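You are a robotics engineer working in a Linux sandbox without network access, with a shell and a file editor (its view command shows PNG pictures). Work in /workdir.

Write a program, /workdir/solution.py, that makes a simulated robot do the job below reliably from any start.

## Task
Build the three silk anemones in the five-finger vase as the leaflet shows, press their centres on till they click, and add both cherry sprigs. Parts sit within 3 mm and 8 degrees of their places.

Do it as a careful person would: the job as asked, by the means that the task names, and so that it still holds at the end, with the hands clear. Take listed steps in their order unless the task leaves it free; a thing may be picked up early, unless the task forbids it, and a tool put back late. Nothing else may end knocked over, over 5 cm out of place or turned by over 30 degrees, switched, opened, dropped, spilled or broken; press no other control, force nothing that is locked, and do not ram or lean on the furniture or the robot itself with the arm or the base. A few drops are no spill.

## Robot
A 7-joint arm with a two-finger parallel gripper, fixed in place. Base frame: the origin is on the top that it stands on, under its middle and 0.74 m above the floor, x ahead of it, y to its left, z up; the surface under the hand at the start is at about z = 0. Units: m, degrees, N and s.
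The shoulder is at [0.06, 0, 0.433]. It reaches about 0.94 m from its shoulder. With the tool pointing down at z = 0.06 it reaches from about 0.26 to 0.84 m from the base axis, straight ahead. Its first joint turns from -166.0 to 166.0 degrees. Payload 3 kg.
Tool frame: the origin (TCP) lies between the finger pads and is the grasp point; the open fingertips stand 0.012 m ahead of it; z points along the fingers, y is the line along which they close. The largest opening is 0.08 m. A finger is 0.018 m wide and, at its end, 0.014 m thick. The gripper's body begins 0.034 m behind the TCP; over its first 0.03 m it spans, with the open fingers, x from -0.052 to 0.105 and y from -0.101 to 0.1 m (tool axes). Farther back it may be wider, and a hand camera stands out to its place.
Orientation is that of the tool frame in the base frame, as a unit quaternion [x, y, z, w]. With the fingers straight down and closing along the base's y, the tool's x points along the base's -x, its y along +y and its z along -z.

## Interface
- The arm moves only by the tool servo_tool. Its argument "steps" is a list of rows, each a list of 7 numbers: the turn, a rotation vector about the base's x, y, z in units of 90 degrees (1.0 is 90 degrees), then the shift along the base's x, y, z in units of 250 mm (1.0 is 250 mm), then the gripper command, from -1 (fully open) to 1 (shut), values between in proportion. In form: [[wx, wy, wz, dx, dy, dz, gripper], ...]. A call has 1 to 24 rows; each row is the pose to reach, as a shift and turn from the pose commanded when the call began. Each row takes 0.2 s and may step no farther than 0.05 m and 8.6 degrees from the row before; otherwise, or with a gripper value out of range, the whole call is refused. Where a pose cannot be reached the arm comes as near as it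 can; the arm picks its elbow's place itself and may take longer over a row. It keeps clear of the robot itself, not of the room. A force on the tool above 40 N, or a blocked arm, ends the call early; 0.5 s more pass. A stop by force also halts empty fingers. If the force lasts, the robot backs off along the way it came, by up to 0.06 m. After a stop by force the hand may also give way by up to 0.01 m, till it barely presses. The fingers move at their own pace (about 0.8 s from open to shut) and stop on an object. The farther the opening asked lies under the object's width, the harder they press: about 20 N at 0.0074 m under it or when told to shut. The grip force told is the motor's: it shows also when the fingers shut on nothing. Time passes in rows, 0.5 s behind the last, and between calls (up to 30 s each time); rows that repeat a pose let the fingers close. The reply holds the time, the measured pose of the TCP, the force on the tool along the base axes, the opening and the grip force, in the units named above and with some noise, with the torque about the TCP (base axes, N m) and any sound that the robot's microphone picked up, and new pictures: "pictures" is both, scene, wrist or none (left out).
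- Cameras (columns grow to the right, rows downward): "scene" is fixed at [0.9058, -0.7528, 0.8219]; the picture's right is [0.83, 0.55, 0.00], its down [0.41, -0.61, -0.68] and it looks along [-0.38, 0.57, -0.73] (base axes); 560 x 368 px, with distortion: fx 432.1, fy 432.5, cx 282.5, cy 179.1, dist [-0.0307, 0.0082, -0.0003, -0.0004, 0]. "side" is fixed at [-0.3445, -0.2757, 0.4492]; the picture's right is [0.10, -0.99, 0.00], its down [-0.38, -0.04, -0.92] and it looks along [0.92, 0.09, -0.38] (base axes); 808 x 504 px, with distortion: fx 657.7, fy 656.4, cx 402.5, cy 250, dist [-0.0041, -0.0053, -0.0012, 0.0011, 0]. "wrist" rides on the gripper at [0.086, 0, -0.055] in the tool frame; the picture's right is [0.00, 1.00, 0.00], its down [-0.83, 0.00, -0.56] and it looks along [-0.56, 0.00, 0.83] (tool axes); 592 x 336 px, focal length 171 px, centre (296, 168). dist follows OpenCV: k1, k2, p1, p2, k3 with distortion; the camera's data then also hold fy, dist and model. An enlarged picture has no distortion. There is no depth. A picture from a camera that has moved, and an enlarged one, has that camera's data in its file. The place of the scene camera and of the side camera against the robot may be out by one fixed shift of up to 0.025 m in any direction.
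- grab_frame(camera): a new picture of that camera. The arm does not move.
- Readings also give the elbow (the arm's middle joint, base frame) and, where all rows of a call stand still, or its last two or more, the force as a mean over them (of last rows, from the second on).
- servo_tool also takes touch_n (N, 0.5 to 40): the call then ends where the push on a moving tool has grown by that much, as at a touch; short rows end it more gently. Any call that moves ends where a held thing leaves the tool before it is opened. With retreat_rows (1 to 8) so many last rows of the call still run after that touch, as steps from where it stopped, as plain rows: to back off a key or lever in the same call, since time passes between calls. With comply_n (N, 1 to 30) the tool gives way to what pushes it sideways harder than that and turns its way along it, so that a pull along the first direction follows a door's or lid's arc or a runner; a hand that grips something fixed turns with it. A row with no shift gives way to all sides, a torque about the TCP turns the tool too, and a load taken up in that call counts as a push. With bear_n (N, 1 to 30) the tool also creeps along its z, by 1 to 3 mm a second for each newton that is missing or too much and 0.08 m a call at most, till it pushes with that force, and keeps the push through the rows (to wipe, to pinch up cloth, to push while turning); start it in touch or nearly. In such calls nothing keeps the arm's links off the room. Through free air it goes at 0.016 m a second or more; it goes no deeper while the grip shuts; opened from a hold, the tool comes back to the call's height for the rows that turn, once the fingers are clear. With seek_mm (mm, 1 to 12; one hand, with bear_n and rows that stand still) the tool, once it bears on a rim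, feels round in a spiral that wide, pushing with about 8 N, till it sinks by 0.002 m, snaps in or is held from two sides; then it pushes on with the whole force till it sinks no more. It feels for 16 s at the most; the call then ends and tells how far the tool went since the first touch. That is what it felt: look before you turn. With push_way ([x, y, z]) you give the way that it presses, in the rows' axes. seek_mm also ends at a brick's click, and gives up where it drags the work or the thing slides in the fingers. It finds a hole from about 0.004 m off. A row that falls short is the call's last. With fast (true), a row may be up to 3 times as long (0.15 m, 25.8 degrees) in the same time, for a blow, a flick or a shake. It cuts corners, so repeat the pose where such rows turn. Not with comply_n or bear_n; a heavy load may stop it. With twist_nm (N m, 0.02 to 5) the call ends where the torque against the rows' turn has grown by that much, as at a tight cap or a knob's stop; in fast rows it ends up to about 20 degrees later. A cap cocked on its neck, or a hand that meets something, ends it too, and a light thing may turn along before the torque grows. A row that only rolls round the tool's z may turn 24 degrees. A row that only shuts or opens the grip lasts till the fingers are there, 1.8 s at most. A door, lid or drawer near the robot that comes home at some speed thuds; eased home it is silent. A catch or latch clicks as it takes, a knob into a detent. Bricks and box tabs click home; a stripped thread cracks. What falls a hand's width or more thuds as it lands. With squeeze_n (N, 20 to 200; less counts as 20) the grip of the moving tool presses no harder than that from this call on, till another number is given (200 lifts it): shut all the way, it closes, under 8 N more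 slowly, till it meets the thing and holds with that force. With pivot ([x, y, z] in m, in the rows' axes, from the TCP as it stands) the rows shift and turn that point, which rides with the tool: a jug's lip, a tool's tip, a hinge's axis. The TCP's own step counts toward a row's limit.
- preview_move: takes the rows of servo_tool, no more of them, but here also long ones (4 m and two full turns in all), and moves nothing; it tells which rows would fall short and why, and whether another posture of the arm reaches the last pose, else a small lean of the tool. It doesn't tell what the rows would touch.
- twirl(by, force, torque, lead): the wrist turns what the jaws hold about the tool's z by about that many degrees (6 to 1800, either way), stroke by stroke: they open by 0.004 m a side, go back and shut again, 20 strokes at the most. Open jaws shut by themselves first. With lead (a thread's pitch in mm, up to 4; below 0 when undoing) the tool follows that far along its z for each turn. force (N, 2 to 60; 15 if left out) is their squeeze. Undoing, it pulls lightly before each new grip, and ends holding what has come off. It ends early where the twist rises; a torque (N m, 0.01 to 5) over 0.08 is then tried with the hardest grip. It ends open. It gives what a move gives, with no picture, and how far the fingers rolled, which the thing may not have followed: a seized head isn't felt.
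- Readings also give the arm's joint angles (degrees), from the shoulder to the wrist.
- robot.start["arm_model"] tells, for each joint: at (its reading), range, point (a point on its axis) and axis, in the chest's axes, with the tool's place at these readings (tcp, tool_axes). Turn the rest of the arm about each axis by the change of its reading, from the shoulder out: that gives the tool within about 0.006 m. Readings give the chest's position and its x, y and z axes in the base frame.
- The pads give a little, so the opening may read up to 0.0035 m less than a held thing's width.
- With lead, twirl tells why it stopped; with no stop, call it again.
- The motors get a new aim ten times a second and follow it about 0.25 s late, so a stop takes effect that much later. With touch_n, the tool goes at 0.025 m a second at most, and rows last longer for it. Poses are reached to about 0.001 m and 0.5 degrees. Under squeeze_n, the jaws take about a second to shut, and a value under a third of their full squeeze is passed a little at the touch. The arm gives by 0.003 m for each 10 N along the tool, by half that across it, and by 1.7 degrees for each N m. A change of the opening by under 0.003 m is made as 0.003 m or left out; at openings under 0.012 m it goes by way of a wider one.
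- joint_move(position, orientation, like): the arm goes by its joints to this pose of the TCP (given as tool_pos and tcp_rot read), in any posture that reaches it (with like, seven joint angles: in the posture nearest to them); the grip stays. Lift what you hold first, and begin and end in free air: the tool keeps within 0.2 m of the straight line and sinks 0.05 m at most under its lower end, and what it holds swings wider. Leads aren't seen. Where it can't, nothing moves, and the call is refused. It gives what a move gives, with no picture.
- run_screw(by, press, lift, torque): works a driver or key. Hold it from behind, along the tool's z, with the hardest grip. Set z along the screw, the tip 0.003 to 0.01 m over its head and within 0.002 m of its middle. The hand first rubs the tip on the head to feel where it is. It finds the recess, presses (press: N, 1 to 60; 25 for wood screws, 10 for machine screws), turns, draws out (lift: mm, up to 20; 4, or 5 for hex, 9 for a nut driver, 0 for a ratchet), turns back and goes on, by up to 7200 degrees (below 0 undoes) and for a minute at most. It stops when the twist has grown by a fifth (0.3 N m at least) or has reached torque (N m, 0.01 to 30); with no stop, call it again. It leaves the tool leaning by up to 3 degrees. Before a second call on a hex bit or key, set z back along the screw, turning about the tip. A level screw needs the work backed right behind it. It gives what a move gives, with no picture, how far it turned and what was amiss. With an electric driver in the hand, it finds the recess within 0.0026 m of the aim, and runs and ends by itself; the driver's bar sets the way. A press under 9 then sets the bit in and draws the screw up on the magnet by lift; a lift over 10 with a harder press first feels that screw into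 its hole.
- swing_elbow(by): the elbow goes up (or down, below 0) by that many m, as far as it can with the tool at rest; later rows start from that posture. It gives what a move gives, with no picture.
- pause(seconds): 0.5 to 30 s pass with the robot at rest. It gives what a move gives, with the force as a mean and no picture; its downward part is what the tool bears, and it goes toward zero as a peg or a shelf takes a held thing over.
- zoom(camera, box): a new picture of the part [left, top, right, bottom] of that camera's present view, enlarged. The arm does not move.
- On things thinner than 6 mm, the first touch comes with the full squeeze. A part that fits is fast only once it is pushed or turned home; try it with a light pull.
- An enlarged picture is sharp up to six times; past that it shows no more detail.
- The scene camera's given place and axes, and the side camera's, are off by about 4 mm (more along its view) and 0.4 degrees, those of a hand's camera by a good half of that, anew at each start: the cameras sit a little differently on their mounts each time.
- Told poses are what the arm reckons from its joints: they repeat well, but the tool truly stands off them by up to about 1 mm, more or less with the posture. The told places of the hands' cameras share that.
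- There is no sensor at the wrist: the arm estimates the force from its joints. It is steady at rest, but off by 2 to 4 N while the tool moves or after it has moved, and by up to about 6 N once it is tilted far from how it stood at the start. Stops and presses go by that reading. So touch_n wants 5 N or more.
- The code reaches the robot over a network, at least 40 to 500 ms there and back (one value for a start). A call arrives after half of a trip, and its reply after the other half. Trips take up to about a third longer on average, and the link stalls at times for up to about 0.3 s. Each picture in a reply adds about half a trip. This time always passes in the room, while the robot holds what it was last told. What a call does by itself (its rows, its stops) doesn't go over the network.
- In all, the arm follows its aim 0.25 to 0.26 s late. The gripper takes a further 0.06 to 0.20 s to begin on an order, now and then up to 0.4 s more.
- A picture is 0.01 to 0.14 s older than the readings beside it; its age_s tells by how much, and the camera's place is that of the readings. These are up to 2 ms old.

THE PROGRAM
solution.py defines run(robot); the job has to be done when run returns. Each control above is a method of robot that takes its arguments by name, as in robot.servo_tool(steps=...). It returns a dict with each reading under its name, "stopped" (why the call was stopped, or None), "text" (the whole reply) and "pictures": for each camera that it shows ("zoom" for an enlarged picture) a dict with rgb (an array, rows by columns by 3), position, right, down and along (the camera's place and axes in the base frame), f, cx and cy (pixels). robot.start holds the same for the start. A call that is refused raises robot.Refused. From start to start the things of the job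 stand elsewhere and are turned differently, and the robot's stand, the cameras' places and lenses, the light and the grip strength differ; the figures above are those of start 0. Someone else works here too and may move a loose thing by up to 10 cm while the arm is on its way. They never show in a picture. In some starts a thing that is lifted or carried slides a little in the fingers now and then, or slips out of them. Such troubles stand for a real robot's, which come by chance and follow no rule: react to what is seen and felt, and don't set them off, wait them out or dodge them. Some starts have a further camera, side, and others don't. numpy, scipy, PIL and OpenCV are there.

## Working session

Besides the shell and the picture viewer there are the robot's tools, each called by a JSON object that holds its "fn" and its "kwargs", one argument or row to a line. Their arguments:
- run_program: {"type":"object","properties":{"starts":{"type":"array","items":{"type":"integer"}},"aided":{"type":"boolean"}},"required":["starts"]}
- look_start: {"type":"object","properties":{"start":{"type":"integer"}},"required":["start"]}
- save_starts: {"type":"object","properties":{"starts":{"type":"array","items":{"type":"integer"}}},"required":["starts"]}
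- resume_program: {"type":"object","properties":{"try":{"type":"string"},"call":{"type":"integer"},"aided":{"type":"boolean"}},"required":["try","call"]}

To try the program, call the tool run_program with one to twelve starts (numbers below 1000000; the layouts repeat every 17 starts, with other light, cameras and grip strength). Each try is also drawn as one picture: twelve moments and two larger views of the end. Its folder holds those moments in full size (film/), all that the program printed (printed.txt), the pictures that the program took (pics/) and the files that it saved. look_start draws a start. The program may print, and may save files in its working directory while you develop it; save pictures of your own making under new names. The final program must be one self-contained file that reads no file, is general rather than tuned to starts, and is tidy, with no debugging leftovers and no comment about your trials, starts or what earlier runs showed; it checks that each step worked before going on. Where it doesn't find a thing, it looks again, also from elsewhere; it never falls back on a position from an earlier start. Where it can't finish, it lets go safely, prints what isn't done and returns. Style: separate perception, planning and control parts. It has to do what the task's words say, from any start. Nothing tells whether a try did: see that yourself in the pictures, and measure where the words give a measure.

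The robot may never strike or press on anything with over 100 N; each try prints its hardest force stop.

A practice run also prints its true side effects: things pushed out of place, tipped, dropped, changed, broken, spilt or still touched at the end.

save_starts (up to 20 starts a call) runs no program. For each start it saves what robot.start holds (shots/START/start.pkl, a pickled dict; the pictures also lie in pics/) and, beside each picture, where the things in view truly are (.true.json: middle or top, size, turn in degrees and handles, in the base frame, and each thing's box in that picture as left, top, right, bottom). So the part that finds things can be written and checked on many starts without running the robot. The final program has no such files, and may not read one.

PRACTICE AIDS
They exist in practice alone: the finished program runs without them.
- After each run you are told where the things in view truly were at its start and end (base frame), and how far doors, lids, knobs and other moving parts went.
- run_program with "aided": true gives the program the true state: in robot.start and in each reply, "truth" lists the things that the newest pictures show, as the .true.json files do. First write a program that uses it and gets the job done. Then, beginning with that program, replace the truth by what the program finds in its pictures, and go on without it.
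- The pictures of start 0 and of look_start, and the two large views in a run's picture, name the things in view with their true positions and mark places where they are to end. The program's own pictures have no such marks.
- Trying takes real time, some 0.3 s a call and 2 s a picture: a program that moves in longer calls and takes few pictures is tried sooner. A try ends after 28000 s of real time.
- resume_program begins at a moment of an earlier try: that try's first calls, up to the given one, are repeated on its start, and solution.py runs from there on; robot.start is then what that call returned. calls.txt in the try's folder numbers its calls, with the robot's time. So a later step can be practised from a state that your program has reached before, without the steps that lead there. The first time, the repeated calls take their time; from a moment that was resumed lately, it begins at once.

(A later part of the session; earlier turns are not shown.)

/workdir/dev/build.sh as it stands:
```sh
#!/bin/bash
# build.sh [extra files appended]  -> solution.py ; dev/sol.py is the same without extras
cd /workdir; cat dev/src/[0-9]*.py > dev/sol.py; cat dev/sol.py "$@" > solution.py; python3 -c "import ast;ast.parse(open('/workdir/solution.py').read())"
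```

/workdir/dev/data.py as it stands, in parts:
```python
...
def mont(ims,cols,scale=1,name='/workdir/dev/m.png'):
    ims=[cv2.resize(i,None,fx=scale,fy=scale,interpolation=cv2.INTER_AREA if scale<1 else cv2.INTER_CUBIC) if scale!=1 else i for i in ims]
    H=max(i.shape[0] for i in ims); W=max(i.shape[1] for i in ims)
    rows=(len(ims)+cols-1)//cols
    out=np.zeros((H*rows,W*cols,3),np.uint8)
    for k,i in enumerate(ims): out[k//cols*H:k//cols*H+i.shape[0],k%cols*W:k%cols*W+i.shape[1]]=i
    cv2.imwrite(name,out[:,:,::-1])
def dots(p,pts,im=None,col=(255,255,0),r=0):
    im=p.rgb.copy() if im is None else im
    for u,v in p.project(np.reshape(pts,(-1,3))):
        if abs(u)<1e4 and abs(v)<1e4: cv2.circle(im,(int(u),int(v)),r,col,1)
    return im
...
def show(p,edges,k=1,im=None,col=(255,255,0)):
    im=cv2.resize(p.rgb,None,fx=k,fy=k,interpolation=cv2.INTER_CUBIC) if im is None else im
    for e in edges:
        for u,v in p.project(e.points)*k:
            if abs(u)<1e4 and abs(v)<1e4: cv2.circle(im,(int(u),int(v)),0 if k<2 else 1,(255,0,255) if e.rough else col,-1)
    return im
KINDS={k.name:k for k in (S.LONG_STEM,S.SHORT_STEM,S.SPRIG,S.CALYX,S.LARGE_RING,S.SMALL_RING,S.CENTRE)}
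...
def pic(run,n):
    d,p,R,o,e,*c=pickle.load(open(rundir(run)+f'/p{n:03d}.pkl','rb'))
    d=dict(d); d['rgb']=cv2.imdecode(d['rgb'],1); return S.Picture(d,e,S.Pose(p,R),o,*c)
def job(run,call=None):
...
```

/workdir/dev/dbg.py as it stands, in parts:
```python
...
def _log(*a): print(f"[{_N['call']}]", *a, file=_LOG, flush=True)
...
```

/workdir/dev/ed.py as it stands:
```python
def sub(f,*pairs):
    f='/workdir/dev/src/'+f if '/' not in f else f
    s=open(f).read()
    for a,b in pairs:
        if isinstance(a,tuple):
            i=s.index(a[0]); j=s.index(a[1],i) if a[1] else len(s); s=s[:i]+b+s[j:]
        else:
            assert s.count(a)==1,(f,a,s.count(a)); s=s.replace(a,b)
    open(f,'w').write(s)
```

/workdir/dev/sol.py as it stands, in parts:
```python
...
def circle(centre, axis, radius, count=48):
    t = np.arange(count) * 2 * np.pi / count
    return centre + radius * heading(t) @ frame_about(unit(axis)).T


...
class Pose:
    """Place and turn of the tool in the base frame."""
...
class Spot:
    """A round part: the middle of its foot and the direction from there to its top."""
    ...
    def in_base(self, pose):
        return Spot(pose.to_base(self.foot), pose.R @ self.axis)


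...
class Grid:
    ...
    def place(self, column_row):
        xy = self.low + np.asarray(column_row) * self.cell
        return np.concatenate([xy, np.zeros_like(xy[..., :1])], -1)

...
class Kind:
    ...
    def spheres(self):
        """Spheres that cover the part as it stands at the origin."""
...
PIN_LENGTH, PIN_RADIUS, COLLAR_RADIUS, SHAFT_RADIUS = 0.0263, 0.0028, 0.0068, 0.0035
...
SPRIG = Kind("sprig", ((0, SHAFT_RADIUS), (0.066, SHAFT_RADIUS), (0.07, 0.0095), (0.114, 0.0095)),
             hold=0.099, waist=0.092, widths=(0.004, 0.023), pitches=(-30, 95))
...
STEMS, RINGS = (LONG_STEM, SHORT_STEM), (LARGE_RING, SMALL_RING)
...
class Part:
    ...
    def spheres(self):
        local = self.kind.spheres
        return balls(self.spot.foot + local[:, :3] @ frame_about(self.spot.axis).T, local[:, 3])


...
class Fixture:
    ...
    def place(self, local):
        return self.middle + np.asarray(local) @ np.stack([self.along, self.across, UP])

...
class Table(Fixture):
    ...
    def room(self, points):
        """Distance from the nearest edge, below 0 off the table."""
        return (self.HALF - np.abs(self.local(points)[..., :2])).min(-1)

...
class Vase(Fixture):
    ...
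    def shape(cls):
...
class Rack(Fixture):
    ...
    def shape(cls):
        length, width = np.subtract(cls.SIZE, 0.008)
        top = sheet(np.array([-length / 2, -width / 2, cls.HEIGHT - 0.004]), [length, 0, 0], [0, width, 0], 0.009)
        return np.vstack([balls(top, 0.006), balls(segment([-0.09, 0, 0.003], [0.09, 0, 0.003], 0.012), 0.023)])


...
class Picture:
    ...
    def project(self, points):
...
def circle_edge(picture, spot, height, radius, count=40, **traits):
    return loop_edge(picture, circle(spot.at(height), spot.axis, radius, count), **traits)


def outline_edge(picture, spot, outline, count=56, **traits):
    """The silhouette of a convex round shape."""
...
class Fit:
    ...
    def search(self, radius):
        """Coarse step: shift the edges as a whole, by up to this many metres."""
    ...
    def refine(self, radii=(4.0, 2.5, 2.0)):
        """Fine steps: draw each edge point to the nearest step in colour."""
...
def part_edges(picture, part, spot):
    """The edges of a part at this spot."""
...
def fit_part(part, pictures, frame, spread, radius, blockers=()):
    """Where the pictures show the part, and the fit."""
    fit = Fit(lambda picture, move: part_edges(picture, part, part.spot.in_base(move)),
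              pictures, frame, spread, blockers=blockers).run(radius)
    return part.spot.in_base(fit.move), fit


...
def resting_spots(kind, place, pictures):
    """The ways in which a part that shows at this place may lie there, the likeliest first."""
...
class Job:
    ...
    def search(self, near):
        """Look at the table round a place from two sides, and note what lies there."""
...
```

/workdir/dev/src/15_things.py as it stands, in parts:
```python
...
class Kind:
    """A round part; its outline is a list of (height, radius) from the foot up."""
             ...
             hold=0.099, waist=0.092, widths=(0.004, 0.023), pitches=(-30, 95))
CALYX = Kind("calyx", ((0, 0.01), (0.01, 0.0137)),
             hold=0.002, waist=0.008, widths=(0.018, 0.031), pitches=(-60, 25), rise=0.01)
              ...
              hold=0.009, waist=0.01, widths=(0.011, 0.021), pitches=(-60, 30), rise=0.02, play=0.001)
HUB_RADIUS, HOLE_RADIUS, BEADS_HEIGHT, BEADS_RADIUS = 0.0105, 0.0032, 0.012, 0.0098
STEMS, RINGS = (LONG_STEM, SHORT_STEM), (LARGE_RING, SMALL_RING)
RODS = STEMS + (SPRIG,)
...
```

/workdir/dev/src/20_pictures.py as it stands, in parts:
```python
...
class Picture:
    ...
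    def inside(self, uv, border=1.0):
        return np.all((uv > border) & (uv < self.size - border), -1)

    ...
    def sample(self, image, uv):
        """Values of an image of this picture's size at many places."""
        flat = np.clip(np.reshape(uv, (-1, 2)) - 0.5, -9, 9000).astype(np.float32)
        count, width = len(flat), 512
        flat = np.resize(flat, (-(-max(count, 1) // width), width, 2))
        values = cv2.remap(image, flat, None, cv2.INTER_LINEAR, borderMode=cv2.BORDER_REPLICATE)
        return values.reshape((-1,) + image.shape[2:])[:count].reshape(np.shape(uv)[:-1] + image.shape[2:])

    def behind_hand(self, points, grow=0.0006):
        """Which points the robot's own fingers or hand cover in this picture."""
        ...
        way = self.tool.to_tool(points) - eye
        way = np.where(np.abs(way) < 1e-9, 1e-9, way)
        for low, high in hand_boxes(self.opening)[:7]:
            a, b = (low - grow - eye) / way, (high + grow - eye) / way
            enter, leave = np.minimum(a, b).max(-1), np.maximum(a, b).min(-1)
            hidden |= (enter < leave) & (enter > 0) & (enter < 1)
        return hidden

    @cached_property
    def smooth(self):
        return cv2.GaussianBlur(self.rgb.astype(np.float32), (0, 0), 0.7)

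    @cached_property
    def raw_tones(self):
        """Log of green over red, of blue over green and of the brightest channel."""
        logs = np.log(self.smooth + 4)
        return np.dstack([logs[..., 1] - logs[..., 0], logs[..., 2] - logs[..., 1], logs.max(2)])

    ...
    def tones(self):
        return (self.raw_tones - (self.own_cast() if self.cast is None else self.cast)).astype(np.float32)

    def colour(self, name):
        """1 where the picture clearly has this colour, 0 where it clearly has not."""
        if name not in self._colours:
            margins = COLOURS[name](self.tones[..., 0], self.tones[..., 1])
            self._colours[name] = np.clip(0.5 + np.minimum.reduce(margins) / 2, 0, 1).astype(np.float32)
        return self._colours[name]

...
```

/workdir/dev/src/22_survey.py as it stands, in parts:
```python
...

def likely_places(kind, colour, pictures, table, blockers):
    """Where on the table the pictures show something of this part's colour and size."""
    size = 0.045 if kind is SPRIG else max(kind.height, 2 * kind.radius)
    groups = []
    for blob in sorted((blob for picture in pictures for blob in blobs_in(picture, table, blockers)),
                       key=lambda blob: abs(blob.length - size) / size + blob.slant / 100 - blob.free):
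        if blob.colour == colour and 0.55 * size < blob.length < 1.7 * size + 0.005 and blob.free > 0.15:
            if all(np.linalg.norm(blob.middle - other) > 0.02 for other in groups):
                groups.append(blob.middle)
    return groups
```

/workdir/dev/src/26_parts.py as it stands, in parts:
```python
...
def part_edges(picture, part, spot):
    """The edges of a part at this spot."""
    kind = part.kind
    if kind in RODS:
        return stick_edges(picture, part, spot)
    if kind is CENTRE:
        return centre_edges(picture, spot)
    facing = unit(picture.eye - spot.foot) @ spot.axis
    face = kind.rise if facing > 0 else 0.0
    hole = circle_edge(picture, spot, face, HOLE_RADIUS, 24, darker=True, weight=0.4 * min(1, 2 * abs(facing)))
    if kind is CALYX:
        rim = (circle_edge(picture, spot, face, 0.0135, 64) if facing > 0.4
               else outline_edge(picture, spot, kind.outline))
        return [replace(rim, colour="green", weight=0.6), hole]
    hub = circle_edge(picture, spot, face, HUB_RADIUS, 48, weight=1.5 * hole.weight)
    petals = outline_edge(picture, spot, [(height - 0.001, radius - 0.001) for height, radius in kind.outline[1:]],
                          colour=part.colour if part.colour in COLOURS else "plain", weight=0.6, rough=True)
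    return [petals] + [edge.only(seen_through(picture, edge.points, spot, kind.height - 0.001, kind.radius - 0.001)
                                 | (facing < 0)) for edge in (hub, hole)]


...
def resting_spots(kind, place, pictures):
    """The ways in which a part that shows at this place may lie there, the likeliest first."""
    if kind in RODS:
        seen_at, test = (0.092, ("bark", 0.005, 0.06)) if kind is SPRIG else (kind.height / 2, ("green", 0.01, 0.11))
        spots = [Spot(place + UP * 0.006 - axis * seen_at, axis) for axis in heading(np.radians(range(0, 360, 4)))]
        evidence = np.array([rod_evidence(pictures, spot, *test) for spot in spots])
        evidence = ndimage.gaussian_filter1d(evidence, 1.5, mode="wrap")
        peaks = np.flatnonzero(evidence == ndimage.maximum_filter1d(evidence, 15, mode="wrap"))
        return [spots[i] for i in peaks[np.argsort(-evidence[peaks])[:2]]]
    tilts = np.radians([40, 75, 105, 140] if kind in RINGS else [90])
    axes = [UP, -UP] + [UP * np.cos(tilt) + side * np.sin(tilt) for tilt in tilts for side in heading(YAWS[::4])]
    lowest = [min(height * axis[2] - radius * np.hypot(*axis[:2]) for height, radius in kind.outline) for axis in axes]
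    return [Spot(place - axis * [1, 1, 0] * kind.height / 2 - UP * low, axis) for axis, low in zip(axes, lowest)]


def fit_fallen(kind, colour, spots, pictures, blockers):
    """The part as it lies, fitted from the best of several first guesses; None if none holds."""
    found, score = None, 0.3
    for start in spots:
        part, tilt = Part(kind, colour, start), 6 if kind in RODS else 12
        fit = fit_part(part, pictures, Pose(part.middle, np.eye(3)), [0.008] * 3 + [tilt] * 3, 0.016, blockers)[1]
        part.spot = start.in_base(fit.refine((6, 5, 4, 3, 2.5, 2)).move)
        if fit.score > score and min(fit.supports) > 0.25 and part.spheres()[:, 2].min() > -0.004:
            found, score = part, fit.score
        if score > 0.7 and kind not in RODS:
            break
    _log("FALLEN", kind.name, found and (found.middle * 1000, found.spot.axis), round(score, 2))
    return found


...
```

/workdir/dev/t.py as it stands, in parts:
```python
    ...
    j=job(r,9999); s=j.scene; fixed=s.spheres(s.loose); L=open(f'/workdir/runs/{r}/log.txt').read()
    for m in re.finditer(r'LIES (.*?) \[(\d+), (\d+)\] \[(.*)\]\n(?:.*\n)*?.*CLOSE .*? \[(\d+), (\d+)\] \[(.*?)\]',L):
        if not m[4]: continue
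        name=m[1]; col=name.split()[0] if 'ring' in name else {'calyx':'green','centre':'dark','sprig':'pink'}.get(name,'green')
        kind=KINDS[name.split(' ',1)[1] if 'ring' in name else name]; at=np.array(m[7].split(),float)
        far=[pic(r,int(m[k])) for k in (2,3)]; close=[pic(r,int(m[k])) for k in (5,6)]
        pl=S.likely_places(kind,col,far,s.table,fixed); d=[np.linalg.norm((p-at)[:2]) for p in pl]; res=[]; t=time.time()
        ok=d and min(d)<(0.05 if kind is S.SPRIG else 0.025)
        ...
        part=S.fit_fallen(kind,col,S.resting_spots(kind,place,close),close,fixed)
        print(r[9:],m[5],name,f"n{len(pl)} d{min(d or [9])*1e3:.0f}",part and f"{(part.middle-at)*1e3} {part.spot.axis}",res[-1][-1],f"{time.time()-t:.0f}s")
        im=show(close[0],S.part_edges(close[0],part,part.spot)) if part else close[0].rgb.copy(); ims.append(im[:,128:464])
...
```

```bash
cd /workdir; grep -h -A0 "LIES\|CLOSE" runs/022_start3/log.txt | head -30; ls runs/022_start3 | grep -v "^[pf][0-9]"; cat dev/truth.py
```

```text
[46] LIES white large ring [14, 15] [([0.502, -0.169, 0.009], [0.061, 0.058, 0.018])]
[50] CLOSE white large ring [16, 17] [ 0.5  -0.17  0.01]
--
[69] LIES red large ring [20, 21] [([0.67, -0.116, 0.009], [0.061, 0.058, 0.018])]
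[73] CLOSE red large ring [22, 23] [ 0.67 -0.12  0.01]
--
[91] LIES blue large ring [26, 27] [([0.614, -0.18, 0.009], [0.061, 0.058, 0.018])]
[95] CLOSE blue large ring [28, 29] [ 0.61 -0.18  0.01]
--
[113] LIES red small ring [32, 33] [([0.581, -0.073, 0.008], [0.046, 0.044, 0.016])]
[118] CLOSE red small ring [34, 35] [ 0.58 -0.07  0.01]
--
[138] LIES blue small ring [38, 39] [([0.498, -0.255, 0.008], [0.046, 0.044, 0.016])]
[142] CLOSE blue small ring [40, 41] [ 0.5  -0.26  0.01]
--
[169] LIES calyx [45, 46] [([0.296, -0.25, 0.005], [0.028, 0.028, 0.01])]
[175] CLOSE calyx [47, 48] [ 0.3  -0.25  0.01]
--
[190] LIES calyx [51, 52] [([0.394, -0.252, 0.009], [0.028, 0.028, 0.01])]
[194] CLOSE calyx [53, 54] [ 0.39 -0.25  0.01]
--
[212] LIES calyx [57, 58] [([0.714, -0.297, 0.005], [0.028, 0.028, 0.01])]
[216] CLOSE calyx [59, 60] [ 0.71 -0.3   0.01]
--
[233] LIES centre [63, 64] [([0.749, -0.092, 0.009], [0.018, 0.018, 0.02])]
[237] CLOSE centre [65, 66] [ 0.75 -0.09  0.01]
--
[255] LIES centre [69, 70] []
[259] CLOSE centre [71, 72] [ 0.59 -0.28  0.01]
--
calls.txt
film
film.png
log.txt
pics
printed.txt
solution.py
state9999.pkl
import json,glob,pickle,sys
def truth(i):
    T={}
    for f in glob.glob(f'/workdir/shots/{i}/pics/*.true.json'):
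        for t in json.load(open(f))['things']:
            T[(t['name'],tuple(t.get('centre',t.get('top',[0]))))]=t
    return list(T.values())
if __name__=='__main__':
  for i in range(17):
    s=pickle.load(open(f'/workdir/shots/{i}/start.pkl','rb'))
    print('==',i,s['tool_pos'],s['tcp_rot'],s['chest position'],s['joint angles'], 'wf',s['pictures']['wrist']['f'], s['pictures']['wrist']['rgb'].shape)
    T=sorted(truth(i),key=lambda t:t['name'])
    print('  ','; '.join(f"{t['name'][:11]} {t['centre'][0]:.2f},{t['centre'][1]:.2f}"+(f",z{t['centre'][2]} yaw{t['yaw']}" if 'vase' in t['name'] or 'long' in t['name'] else '') for t in T))
```

View /workdir/dev/m.png

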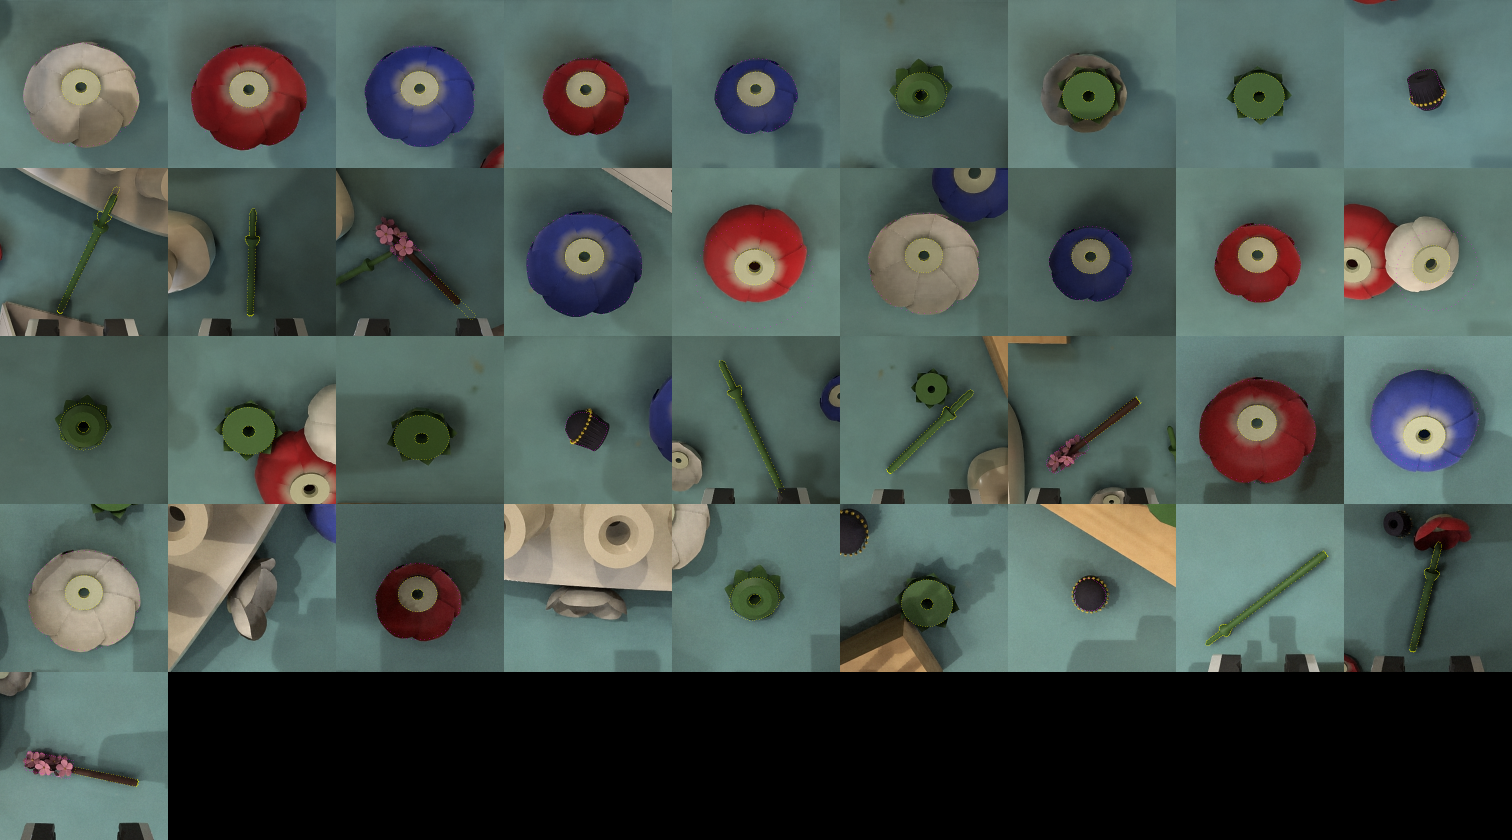

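```bash
cd /workdir/dev; cat > t3.py <<'E'
from data import *
np.set_printoptions(precision=2,suppress=True,linewidth=220)
ims=[]
for r,n,at in (('022_start3',47,(0.296,-0.25)),('022_start9',52,None),('022_start15',52,None),('022_start3',59,(0.714,-0.297)),('022_start9',64,None)):
    import re
    L=open(f'/workdir/runs/{r}/log.txt').read()
    at=np.array(re.search(r'CLOSE .*? \[%d, \d+\] \[(.*?)\]'%n,L)[1].split(),float)*[1,1,0]
    j=job(r,9999); s=j.scene; fixed=s.spheres(s.loose)
    close=[pic(r,n),pic(r,n+1)]
    for start in S.resting_spots(S.CALYX,at,close)[:2]:
        part=S.Part(S.CALYX,'green',start)
        fit=S.fit_part(part,close,S.Pose(part.middle,np.eye(3)),[0.008]*3+[12]*3,0.016,fixed)[1]
        fit.refine((6,5,4,3,2.5,2)); part.spot=start.in_base(fit.move)
        print(r,n,start.axis,part.middle*1e3,part.spot.axis,round(fit.score,2),np.round(fit.supports,2),round(part.spheres()[:,2].min()*1e3,1))
        u,v=close[0].project(part.middle).astype(int)
        im=show(close[0],S.part_edges(close[0],part,part.spot),k=2); ims.append(im[max(0,2*v-140):2*v+140,2*u-140:2*u+140])
mont(ims,6,1)
E
python3 t3.py
```

```text
022_start3 47 [0. 0. 1.] [ 295.39 -250.44    2.32] [0.17 0.02 0.99] 0.6 [0.59 0.6 ] -3.2
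022_start3 47 [-0. -0. -1.] [ 296.51 -250.64    2.36] [ 0.07 -0.06 -1.  ] 0.51 [0.49 0.53] -2.8
022_start9 52 [0. 0. 1.] [313.75   3.68   2.58] [-0.1 -0.   1. ] 0.61 [0.52 0.71] -2.3
022_start9 52 [-0. -0. -1.] [312.91   3.79   2.47] [-0.06  0.03 -1.  ] 0.54 [0.55 0.52] -2.4
022_start15 52 [0. 0. 1.] [556.11  14.53   2.44] [0.1  0.13 0.99] 0.61 [0.63 0.6 ] -3.0
022_start15 52 [-0. -0. -1.] [556.29  14.51   2.74] [-0.03 -0.12 -0.99] 0.53 [0.55 0.5 ] -2.7
022_start3 59 [0. 0. 1.] [ 714.54 -297.64    3.42] [-0.01  0.02  1.  ] 0.94 [0.94 0.93] -0.8
022_start3 59 [-0. -0. -1.] [ 715.2  -298.26    3.5 ] [ 0.13 -0.14 -0.98] 0.52 [0.5  0.53] -2.8
022_start9 64 [0. 0. 1.] [ 239.33 -241.95    4.17] [-0. -0.  1.] 0.93 [0.93 0.93] 0.1
022_start9 64 [-0. -0. -1.] [ 240.12 -242.89    4.55] [ 0.15 -0.19 -0.97] 0.54 [0.3  0.79] -2.3
```

View /workdir/dev/m.png

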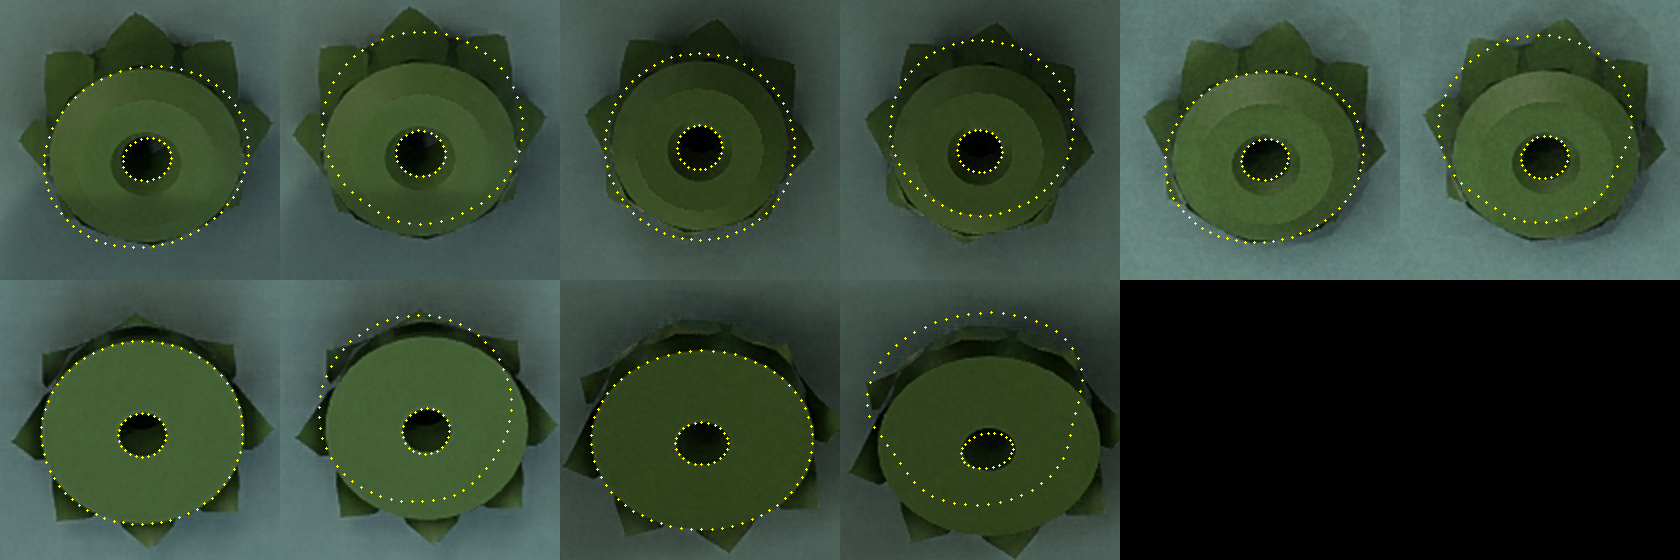

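```bash
cd /workdir/dev; python3 - <<'E'
from ed import sub
sub('15_things.py',('Kind("calyx", ((0, 0.01), (0.01, 0.0137)),','Kind("calyx", ((0, 0.009), (0.0025, 0.013), (0.01, 0.0137)),'),
("HUB_RADIUS, HOLE_RADIUS, BEADS_HEIGHT, BEADS_RADIUS = 0.0105, 0.0032, 0.012, 0.0098",
 "HUB_RADIUS, HOLE_RADIUS, COUNTERSINK = 0.0105, 0.0032, 0.0014\nBEADS_HEIGHT, BEADS_RADIUS = 0.012, 0.0098"))
sub('26_parts.py',(("    face = kind.rise if facing > 0 else 0.0","    petals = outline_edge"),'''    weight = min(1, 2 * abs(facing))
    hole = circle_edge(picture, spot, kind.rise if facing > 0 else COUNTERSINK, HOLE_RADIUS, 24,
                       darker=True, weight=0.4 * weight)
    if kind is CALYX and facing < -0.4:
        return [circle_edge(picture, spot, *kind.outline[1], 64, colour="green", weight=0.4), hole,
                circle_edge(picture, spot, 0.0, HOLE_RADIUS + COUNTERSINK, 32, weight=0.2)]
    if kind is CALYX:
        rim = (circle_edge(picture, spot, kind.rise, 0.0135, 64) if facing > 0.4
               else outline_edge(picture, spot, kind.outline))
        return [replace(rim, colour="green", weight=0.6), hole]
    hub = circle_edge(picture, spot, kind.rise if facing > 0 else 0.0, HUB_RADIUS, 48, weight=0.6 * weight)
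'''),
(("        if fit.score > score and min(fit.supports)","    _log(\"FALLEN\""),'''        lowest = part.spheres()[:, 2].min()
        rating = fit.score - 30 * max(lowest - 0.003, -0.002 - lowest, 0.0)
        if rating > score and min(fit.supports) > 0.25:
            found, score = part, rating
        if score > 0.75 and kind not in RODS:
            break
'''))
E
./build.sh; python3 t3.py;  python3 t.py | cut -c1-110
```

```text
022_start3 47 [0. 0. 1.] [ 295.39 -250.44    2.32] [0.17 0.02 0.99] 0.6 [0.59 0.6 ] -3.2
022_start3 47 [-0. -0. -1.] [ 296.16 -250.32    3.81] [-0.  0. -1.] 0.65 [0.66 0.65] -0.3
022_start9 52 [0. 0. 1.] [313.75   3.68   2.58] [-0.1 -0.   1. ] 0.61 [0.52 0.71] -2.3
022_start9 52 [-0. -0. -1.] [313.2    3.7    4.08] [-0.02  0.01 -1.  ] 0.66 [0.64 0.68] -0.2
022_start15 52 [0. 0. 1.] [556.11  14.53   2.44] [0.1  0.13 0.99] 0.61 [0.63 0.6 ] -3.0
022_start15 52 [-0. -0. -1.] [556.49  15.     4.16] [-0.   -0.06 -1.  ] 0.65 [0.64 0.66] -0.6
022_start3 59 [0. 0. 1.] [ 714.54 -297.64    3.42] [-0.01  0.02  1.  ] 0.94 [0.94 0.93] -0.8
022_start3 59 [-0. -0. -1.] [ 714.97 -297.96    4.89] [ 0.12 -0.1  -0.99] 0.55 [0.55 0.55] -1.0
022_start9 64 [0. 0. 1.] [ 239.33 -241.95    4.17] [-0. -0.  1.] 0.93 [0.93 0.93] 0.1
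022_start9 64 [-0. -0. -1.] [ 239.74 -241.87    5.65] [ 0.09  0.01 -1.  ] 0.51 [0.56 0.46] 0.5
3 16 white large ring n2 d3 [ 2.56  1.27 -1.94] [-0.01  0.    1.  ] 0.81 0s
3 22 red large ring n2 d5 [ 0.15  3.53 -1.65] [-0.01  0.01  1.  ] 0.94 0s
3 28 blue large ring n2 d5 [ 4.57  0.14 -1.63] [-0.01  0.02  1.  ] 0.94 0s
3 34 red small ring n2 d3 [ 1.73 -3.23 -3.09] [-0.02  0.01  1.  ] 0.97 0s
3 40 blue small ring n2 d7 [-2.09  5.12 -3.15] [-0.02  0.02  1.  ] 0.96 0s
3 47 calyx n3 d5 [-3.85 -0.33 -6.15] [-0.01  0.01 -1.  ] 0.66 1s
3 53 calyx n3 d5 [ 4.33 -2.03 -2.21] [-0.01  0.01  1.  ] 0.92 0s
3 59 calyx n1 d5 [ 4.54  2.36 -6.57] [-0.01  0.02  1.  ] 0.94 0s
3 65 centre n0 d9000 [-0.9  -2.7  -2.16] [ 0.97  0.23 -0.05] 0.49 1s
3 83 long stem n1 d3 [ -0.31   3.74 -24.92] [-0.99 -0.13  0.03] 0.37 0s
3 89 short stem n2 d3 [-1.43 -5.33 -5.78] [-1.    0.02  0.03] 0.8 0s
3 95 sprig n1 d377 [-3.   26.39 -2.44] [ 0.22 -0.97 -0.03] 0.43 0s
9 16 blue large ring n2 d5 [-2.82 -4.83 -1.93] [-0.01  0.01  1.  ] 0.96 0s
9 22 red large ring n2 d4 [-2.61  0.89 -2.25] [ 0.  0. -1.] 0.85 0s
9 28 white large ring n2 d2 [-1.31 -1.   -1.43] [-0.  0.  1.] 0.85 0s
9 34 blue small ring n2 d1 [-0.32 -1.09 -1.92] [-0.01 -0.01  1.  ] 0.97 0s
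9 40 red small ring n2 d1 [-1.05  0.53 -2.73] [-0.01  0.01  1.  ] 0.62 3s
9 46 white small ring n2 d5 [-4.02  1.47 -5.57] [ 0.03 -0.35 -0.94] 0.72 3s
9 52 calyx n3 d7 [ 3.18  3.72 -5.93] [-0.02  0.02 -1.  ] 0.65 1s
9 58 calyx n2 d342 [ 4.92  1.14 -6.2 ] [ 0.01 -0.    1.  ] 0.81 0s
9 64 calyx n1 d4 [-0.67 -1.95 -5.83] [-0. -0.  1.] 0.93 0s
9 70 centre n2 d4 [-0.96 -4.11 -3.28] [-1.    0.06  0.02] 0.47 1s
9 88 long stem n1 d3 [-2.48  2.78 -5.6 ] [-0.92 -0.39  0.01] 0.83 0s
9 94 short stem n1 d3 [ 2.84  0.41 -5.18] [-0.3   0.95  0.03] 0.8 0s
9 100 sprig n1 d35 [-5.07 -3.16 -1.9 ] [ 0.65 -0.76 -0.02] 0.88 0s
15 16 red large ring n1 d3 [ 1.72 -0.58 -1.95] [-0.01  0.01  1.  ] 0.96 0s
15 22 blue large ring n2 d1 [ 2.64  1.17 -1.68] [ 0.  0. -1.] 0.82 0s
15 28 white large ring n2 d5 [-0.84  4.71 -1.94] [-0.    0.01  1.  ] 0.87 0s
15 34 white small ring n1 d186 None 0.3 3s
15 40 red small ring n2 d4 [-2.68 -3.07 -2.8 ] [-0.   -0.02  1.  ] 0.98 0s
15 46 blue small ring n1 d164 None 0.3 3s
15 52 calyx n1 d8 [-3.54 -4.99 -5.82] [-0.01 -0.06 -1.  ] 0.65 1s
15 58 calyx n1 d6 [ 5.07  2.3  -6.32] [-0.01  0.02  1.  ] 0.93 0s
15 77 centre n3 d5 [-2.71 -5.1  -0.97] [0.01 0.09 1.  ] 0.47 1s
15 83 long stem n2 d5 [ 3.25 -1.82 -4.86] [ 0.64 -0.77  0.02] 0.78 0s
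15 89 short stem n1 d6 [ 0.76  4.28 -5.83] [-0.95 -0.3   0.03] 0.81 0s
15 95 sprig n2 d33 [ 1.96  0.55 -2.69] [-0.97  0.23  0.01] 0.92 0s
```

```bash
cd /workdir/dev; python3 - <<'E'
from ed import sub
sub('22_survey.py',(("def likely_places(",None),'''def likeness(picture, colour):
    """How much each pixel looks like a part of this colour."""
    if colour != "dark":
        return picture.colour("plain" if colour == "white" else colour)
    light, table = picture.tones[..., 2], picture.colour("table")
    darker = np.average(light, weights=table + 1e-6) - light
    return (np.clip(darker / 0.3, 0, 1) * (1 - table) * (1 - picture.colour("green"))).astype(np.float32)


def stray_places(kind, colour, pictures, table, known):
    """Where on the table the pictures show this colour outside the known spheres, the likeliest first."""
    grid = table.grid(0.002)
    points = grid.points(0.008)
    inland, total, views = table.room(points) > 0, 0.0, 0
    for picture in pictures:
        uv = picture.project(points)
        seen = inland & picture.inside(uv) & (picture.sample(picture.mask_of(known, 0.002), uv) < 0.5)
        like = picture.sample(likeness(picture, colour), uv)
        seen[seen & (like > 0.2)] = ~picture.behind_hand(points[seen & (like > 0.2)], 0.004)
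        total, views = total + like * seen, views + seen
    evidence = total / np.maximum(views, 1)
    labels, count = ndimage.label(ndimage.binary_fill_holes(ndimage.binary_dilation(evidence > 0.4, iterations=2)))
    due = 0.0006 if kind is SPRIG else 2 * SHAFT_RADIUS * kind.height if kind in STEMS else 2.8 * kind.radius ** 2
    shares = ndimage.sum_labels(evidence, labels, range(1, count + 1)) * grid.cell ** 2 / due
    best = [i + 1 for i in np.argsort(np.abs(np.log(shares))) if 0.15 < shares[i] < 6]
    return [grid.place(np.argwhere(labels == label).mean(0)[::-1]) for label in best]
'''))
sub('20_pictures.py',('''    @cached_property
    def smooth(self):''','''    def mask_of(self, spheres, grow):
        """An image that is 1 where the spheres show."""
        mask = np.zeros(self.rgb.shape[:2], np.float32)
        depths = (spheres[:, :3] - self.eye) @ self.R[:, 2]
        for uv, radius, depth in zip(self.project(spheres[:, :3]), spheres[:, 3] + grow, depths):
            if depth > 0.03:
                cv2.circle(mask, (int(uv[0]), int(uv[1])), int(radius * self.focal[0] / depth + 0.5), 1, -1)
        return mask

    @cached_property
    def smooth(self):'''))
sub('26_parts.py',('''        return [spots[i] for i in peaks[np.argsort(-evidence[peaks])[:2]]]
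''','''        return [Spot(spots[i].at(slide), spots[i].axis)
                for i in peaks[np.argsort(-evidence[peaks])[:2]] for slide in (0.0, -0.022, 0.022)]
'''),("        if score > 0.75 and kind not in RODS:","        if score > 0.75:"))
sub('/workdir/dev/t.py',("S.likely_places(kind,col,far,s.table,fixed)","S.stray_places(kind,col,far,s.table,fixed)"),('''f"n{len(pl)} d''','''f"n{len(pl)} r{np.argmin(d or [0])} d'''))
E
./build.sh; python3 t.py | cut -c1-110
```

```text
3 16 white large ring n10 r0 d3 [ 2.56  1.27 -1.94] [-0.01  0.    1.  ] 0.81 0s
3 22 red large ring n2 r0 d4 [ 0.15  3.53 -1.66] [-0.01  0.01  1.  ] 0.93 0s
3 28 blue large ring n2 r0 d6 [ 4.57  0.14 -1.63] [-0.01  0.02  1.  ] 0.94 0s
3 34 red small ring n2 r0 d4 [ 1.73 -3.23 -3.09] [-0.02  0.01  1.  ] 0.97 0s
3 40 blue small ring n2 r0 d6 [-2.09  5.13 -3.15] [-0.02  0.02  1.  ] 0.96 0s
3 47 calyx n6 r1 d2 [-3.91 -0.33 -6.11] [-0.02  0.01 -1.  ] 0.67 1s
3 53 calyx n6 r2 d5 [ 4.33 -2.03 -2.21] [-0.01  0.01  1.  ] 0.92 0s
3 59 calyx n2 r0 d5 [ 4.54  2.36 -6.58] [-0.01  0.02  1.  ] 0.92 0s
3 65 centre n6 r4 d89 [-0.9  -2.7  -2.16] [ 0.97  0.23 -0.05] 0.49 1s
3 83 long stem n3 r0 d4 None 0.3 1s
3 89 short stem n2 r1 d5 [-1.45 -5.33 -5.77] [-1.    0.02  0.03] 0.79 1s
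3 95 sprig n1 r0 d380 [ 2.42  3.3  -4.11] [ 0.22 -0.98 -0.02] 0.83 0s
9 16 blue large ring n2 r0 d4 [-2.82 -4.83 -1.93] [-0.01  0.01  1.  ] 0.96 0s
9 22 red large ring n2 r0 d3 [-2.61  0.89 -2.27] [ 0.  0. -1.] 0.86 0s
9 28 white large ring n10 r1 d3 [-1.31 -1.   -1.43] [-0.01  0.    1.  ] 0.85 0s
9 34 blue small ring n2 r0 d2 [-0.33 -1.1  -1.92] [-0.01 -0.01  1.  ] 0.97 0s
9 40 red small ring n2 r0 d1 [-0.92  0.6  -3.03] [-0.01  0.01  1.  ] 0.62 3s
9 46 white small ring n10 r3 d27 [-4.02  1.46 -5.56] [ 0.03 -0.35 -0.94] 0.72 3s
9 52 calyx n3 r2 d5 [ 3.19  3.7  -5.93] [-0.01  0.01 -1.  ] 0.67 1s
9 58 calyx n2 r1 d344 [ 4.92  1.14 -6.2 ] [ 0.01 -0.    1.  ] 0.81 0s
9 64 calyx n4 r2 d2 [-0.67 -1.95 -5.83] [-0. -0.  1.] 0.93 0s
9 70 centre n7 r0 d3 [-5.09 -3.12 -3.54] [ 1.   -0.04 -0.05] 0.39 1s
9 88 long stem n4 r0 d3 [-2.48  2.78 -5.6 ] [-0.92 -0.39  0.01] 0.83 1s
9 94 short stem n6 r3 d15 [-13.69  -8.4   -8.45] [-0.6   0.8  -0.02] 0.33 1s
9 100 sprig n1 r0 d37 [-5.07 -3.16 -1.89] [ 0.65 -0.76 -0.02] 0.88 0s
15 16 red large ring n3 r0 d4 [ 1.72 -0.58 -1.95] [-0.01  0.01  1.  ] 0.96 0s
15 22 blue large ring n2 r0 d2 [ 2.64  1.19 -1.67] [ 0.  0. -1.] 0.83 0s
15 28 white large ring n10 r0 d5 [-0.84  4.71 -1.95] [-0.    0.01  1.  ] 0.87 0s
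15 34 white small ring n10 r2 d82 None 0.3 3s
15 40 red small ring n3 r0 d6 [-2.68 -3.07 -2.81] [-0.   -0.02  1.  ] 0.98 0s
15 46 blue small ring n2 r0 d76 None 0.3 3s
15 52 calyx n1 r0 d6 [-3.49 -4.98 -5.88] [-0.   -0.05 -1.  ] 0.66 1s
15 58 calyx n4 r0 d5 [ 5.07  2.3  -6.32] [-0.01  0.02  1.  ] 0.92 0s
15 77 centre n22 r6 d4 [-2.73 -5.1  -0.96] [0.01 0.09 1.  ] 0.49 1s
15 83 long stem n6 r0 d2 [ 3.24 -1.81 -4.84] [ 0.64 -0.77  0.02] 0.79 1s
15 89 short stem n6 r2 d6 [ 0.76  4.28 -5.84] [-0.95 -0.3   0.03] 0.81 0s
15 95 sprig n2 r0 d34 [ 1.99  0.54 -2.69] [-0.97  0.23  0.01] 0.91 0s
```

```bash
cd /workdir/dev; cat > t3.py <<'E'
from data import *
import re
ims=[]
for r,n in (('022_start3',65),('022_start3',95),('022_start9',58),('022_start15',77),('022_start9',46)):
    j=job(r,9999); s=j.scene; fixed=s.spheres(s.loose); L=open(f'/workdir/runs/{r}/log.txt').read()
    for m in re.finditer(r'LIES (.*?) \[(\d+), (\d+)\] \[(.*)\]\n(?:.*\n)*?.*CLOSE .*? \[(\d+), (\d+)\] \[(.*?)\]',L):
        if int(m[5])!=n: continue
        name=m[1]; col=name.split()[0] if 'ring' in name else {'calyx':'green','centre':'dark','sprig':'pink'}.get(name,'green')
        kind=KINDS[name.split(' ',1)[1] if 'ring' in name else name]; at=np.array(m[7].split(),float)
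        far=[pic(r,int(m[k])) for k in (2,3)]; pl=S.stray_places(kind,col,far,s.table,fixed)
        for p in far:
            im=p.rgb.copy(); mk=p.mask_of(fixed,0.002)>0; im[mk]=im[mk]*0.6+np.array([0,0,90])
            im=dots(p,[at],im,(255,0,0),12)
            for k,x in enumerate(pl): u,v=p.project(x+[0,0,0.008]); cv2.putText(im,str(k),(int(u),int(v)),0,0.6,(255,255,0),2)
            ims.append(im)
mont(ims,4,0.7)
E
python3 t3.py
```

```text
(no output)
```

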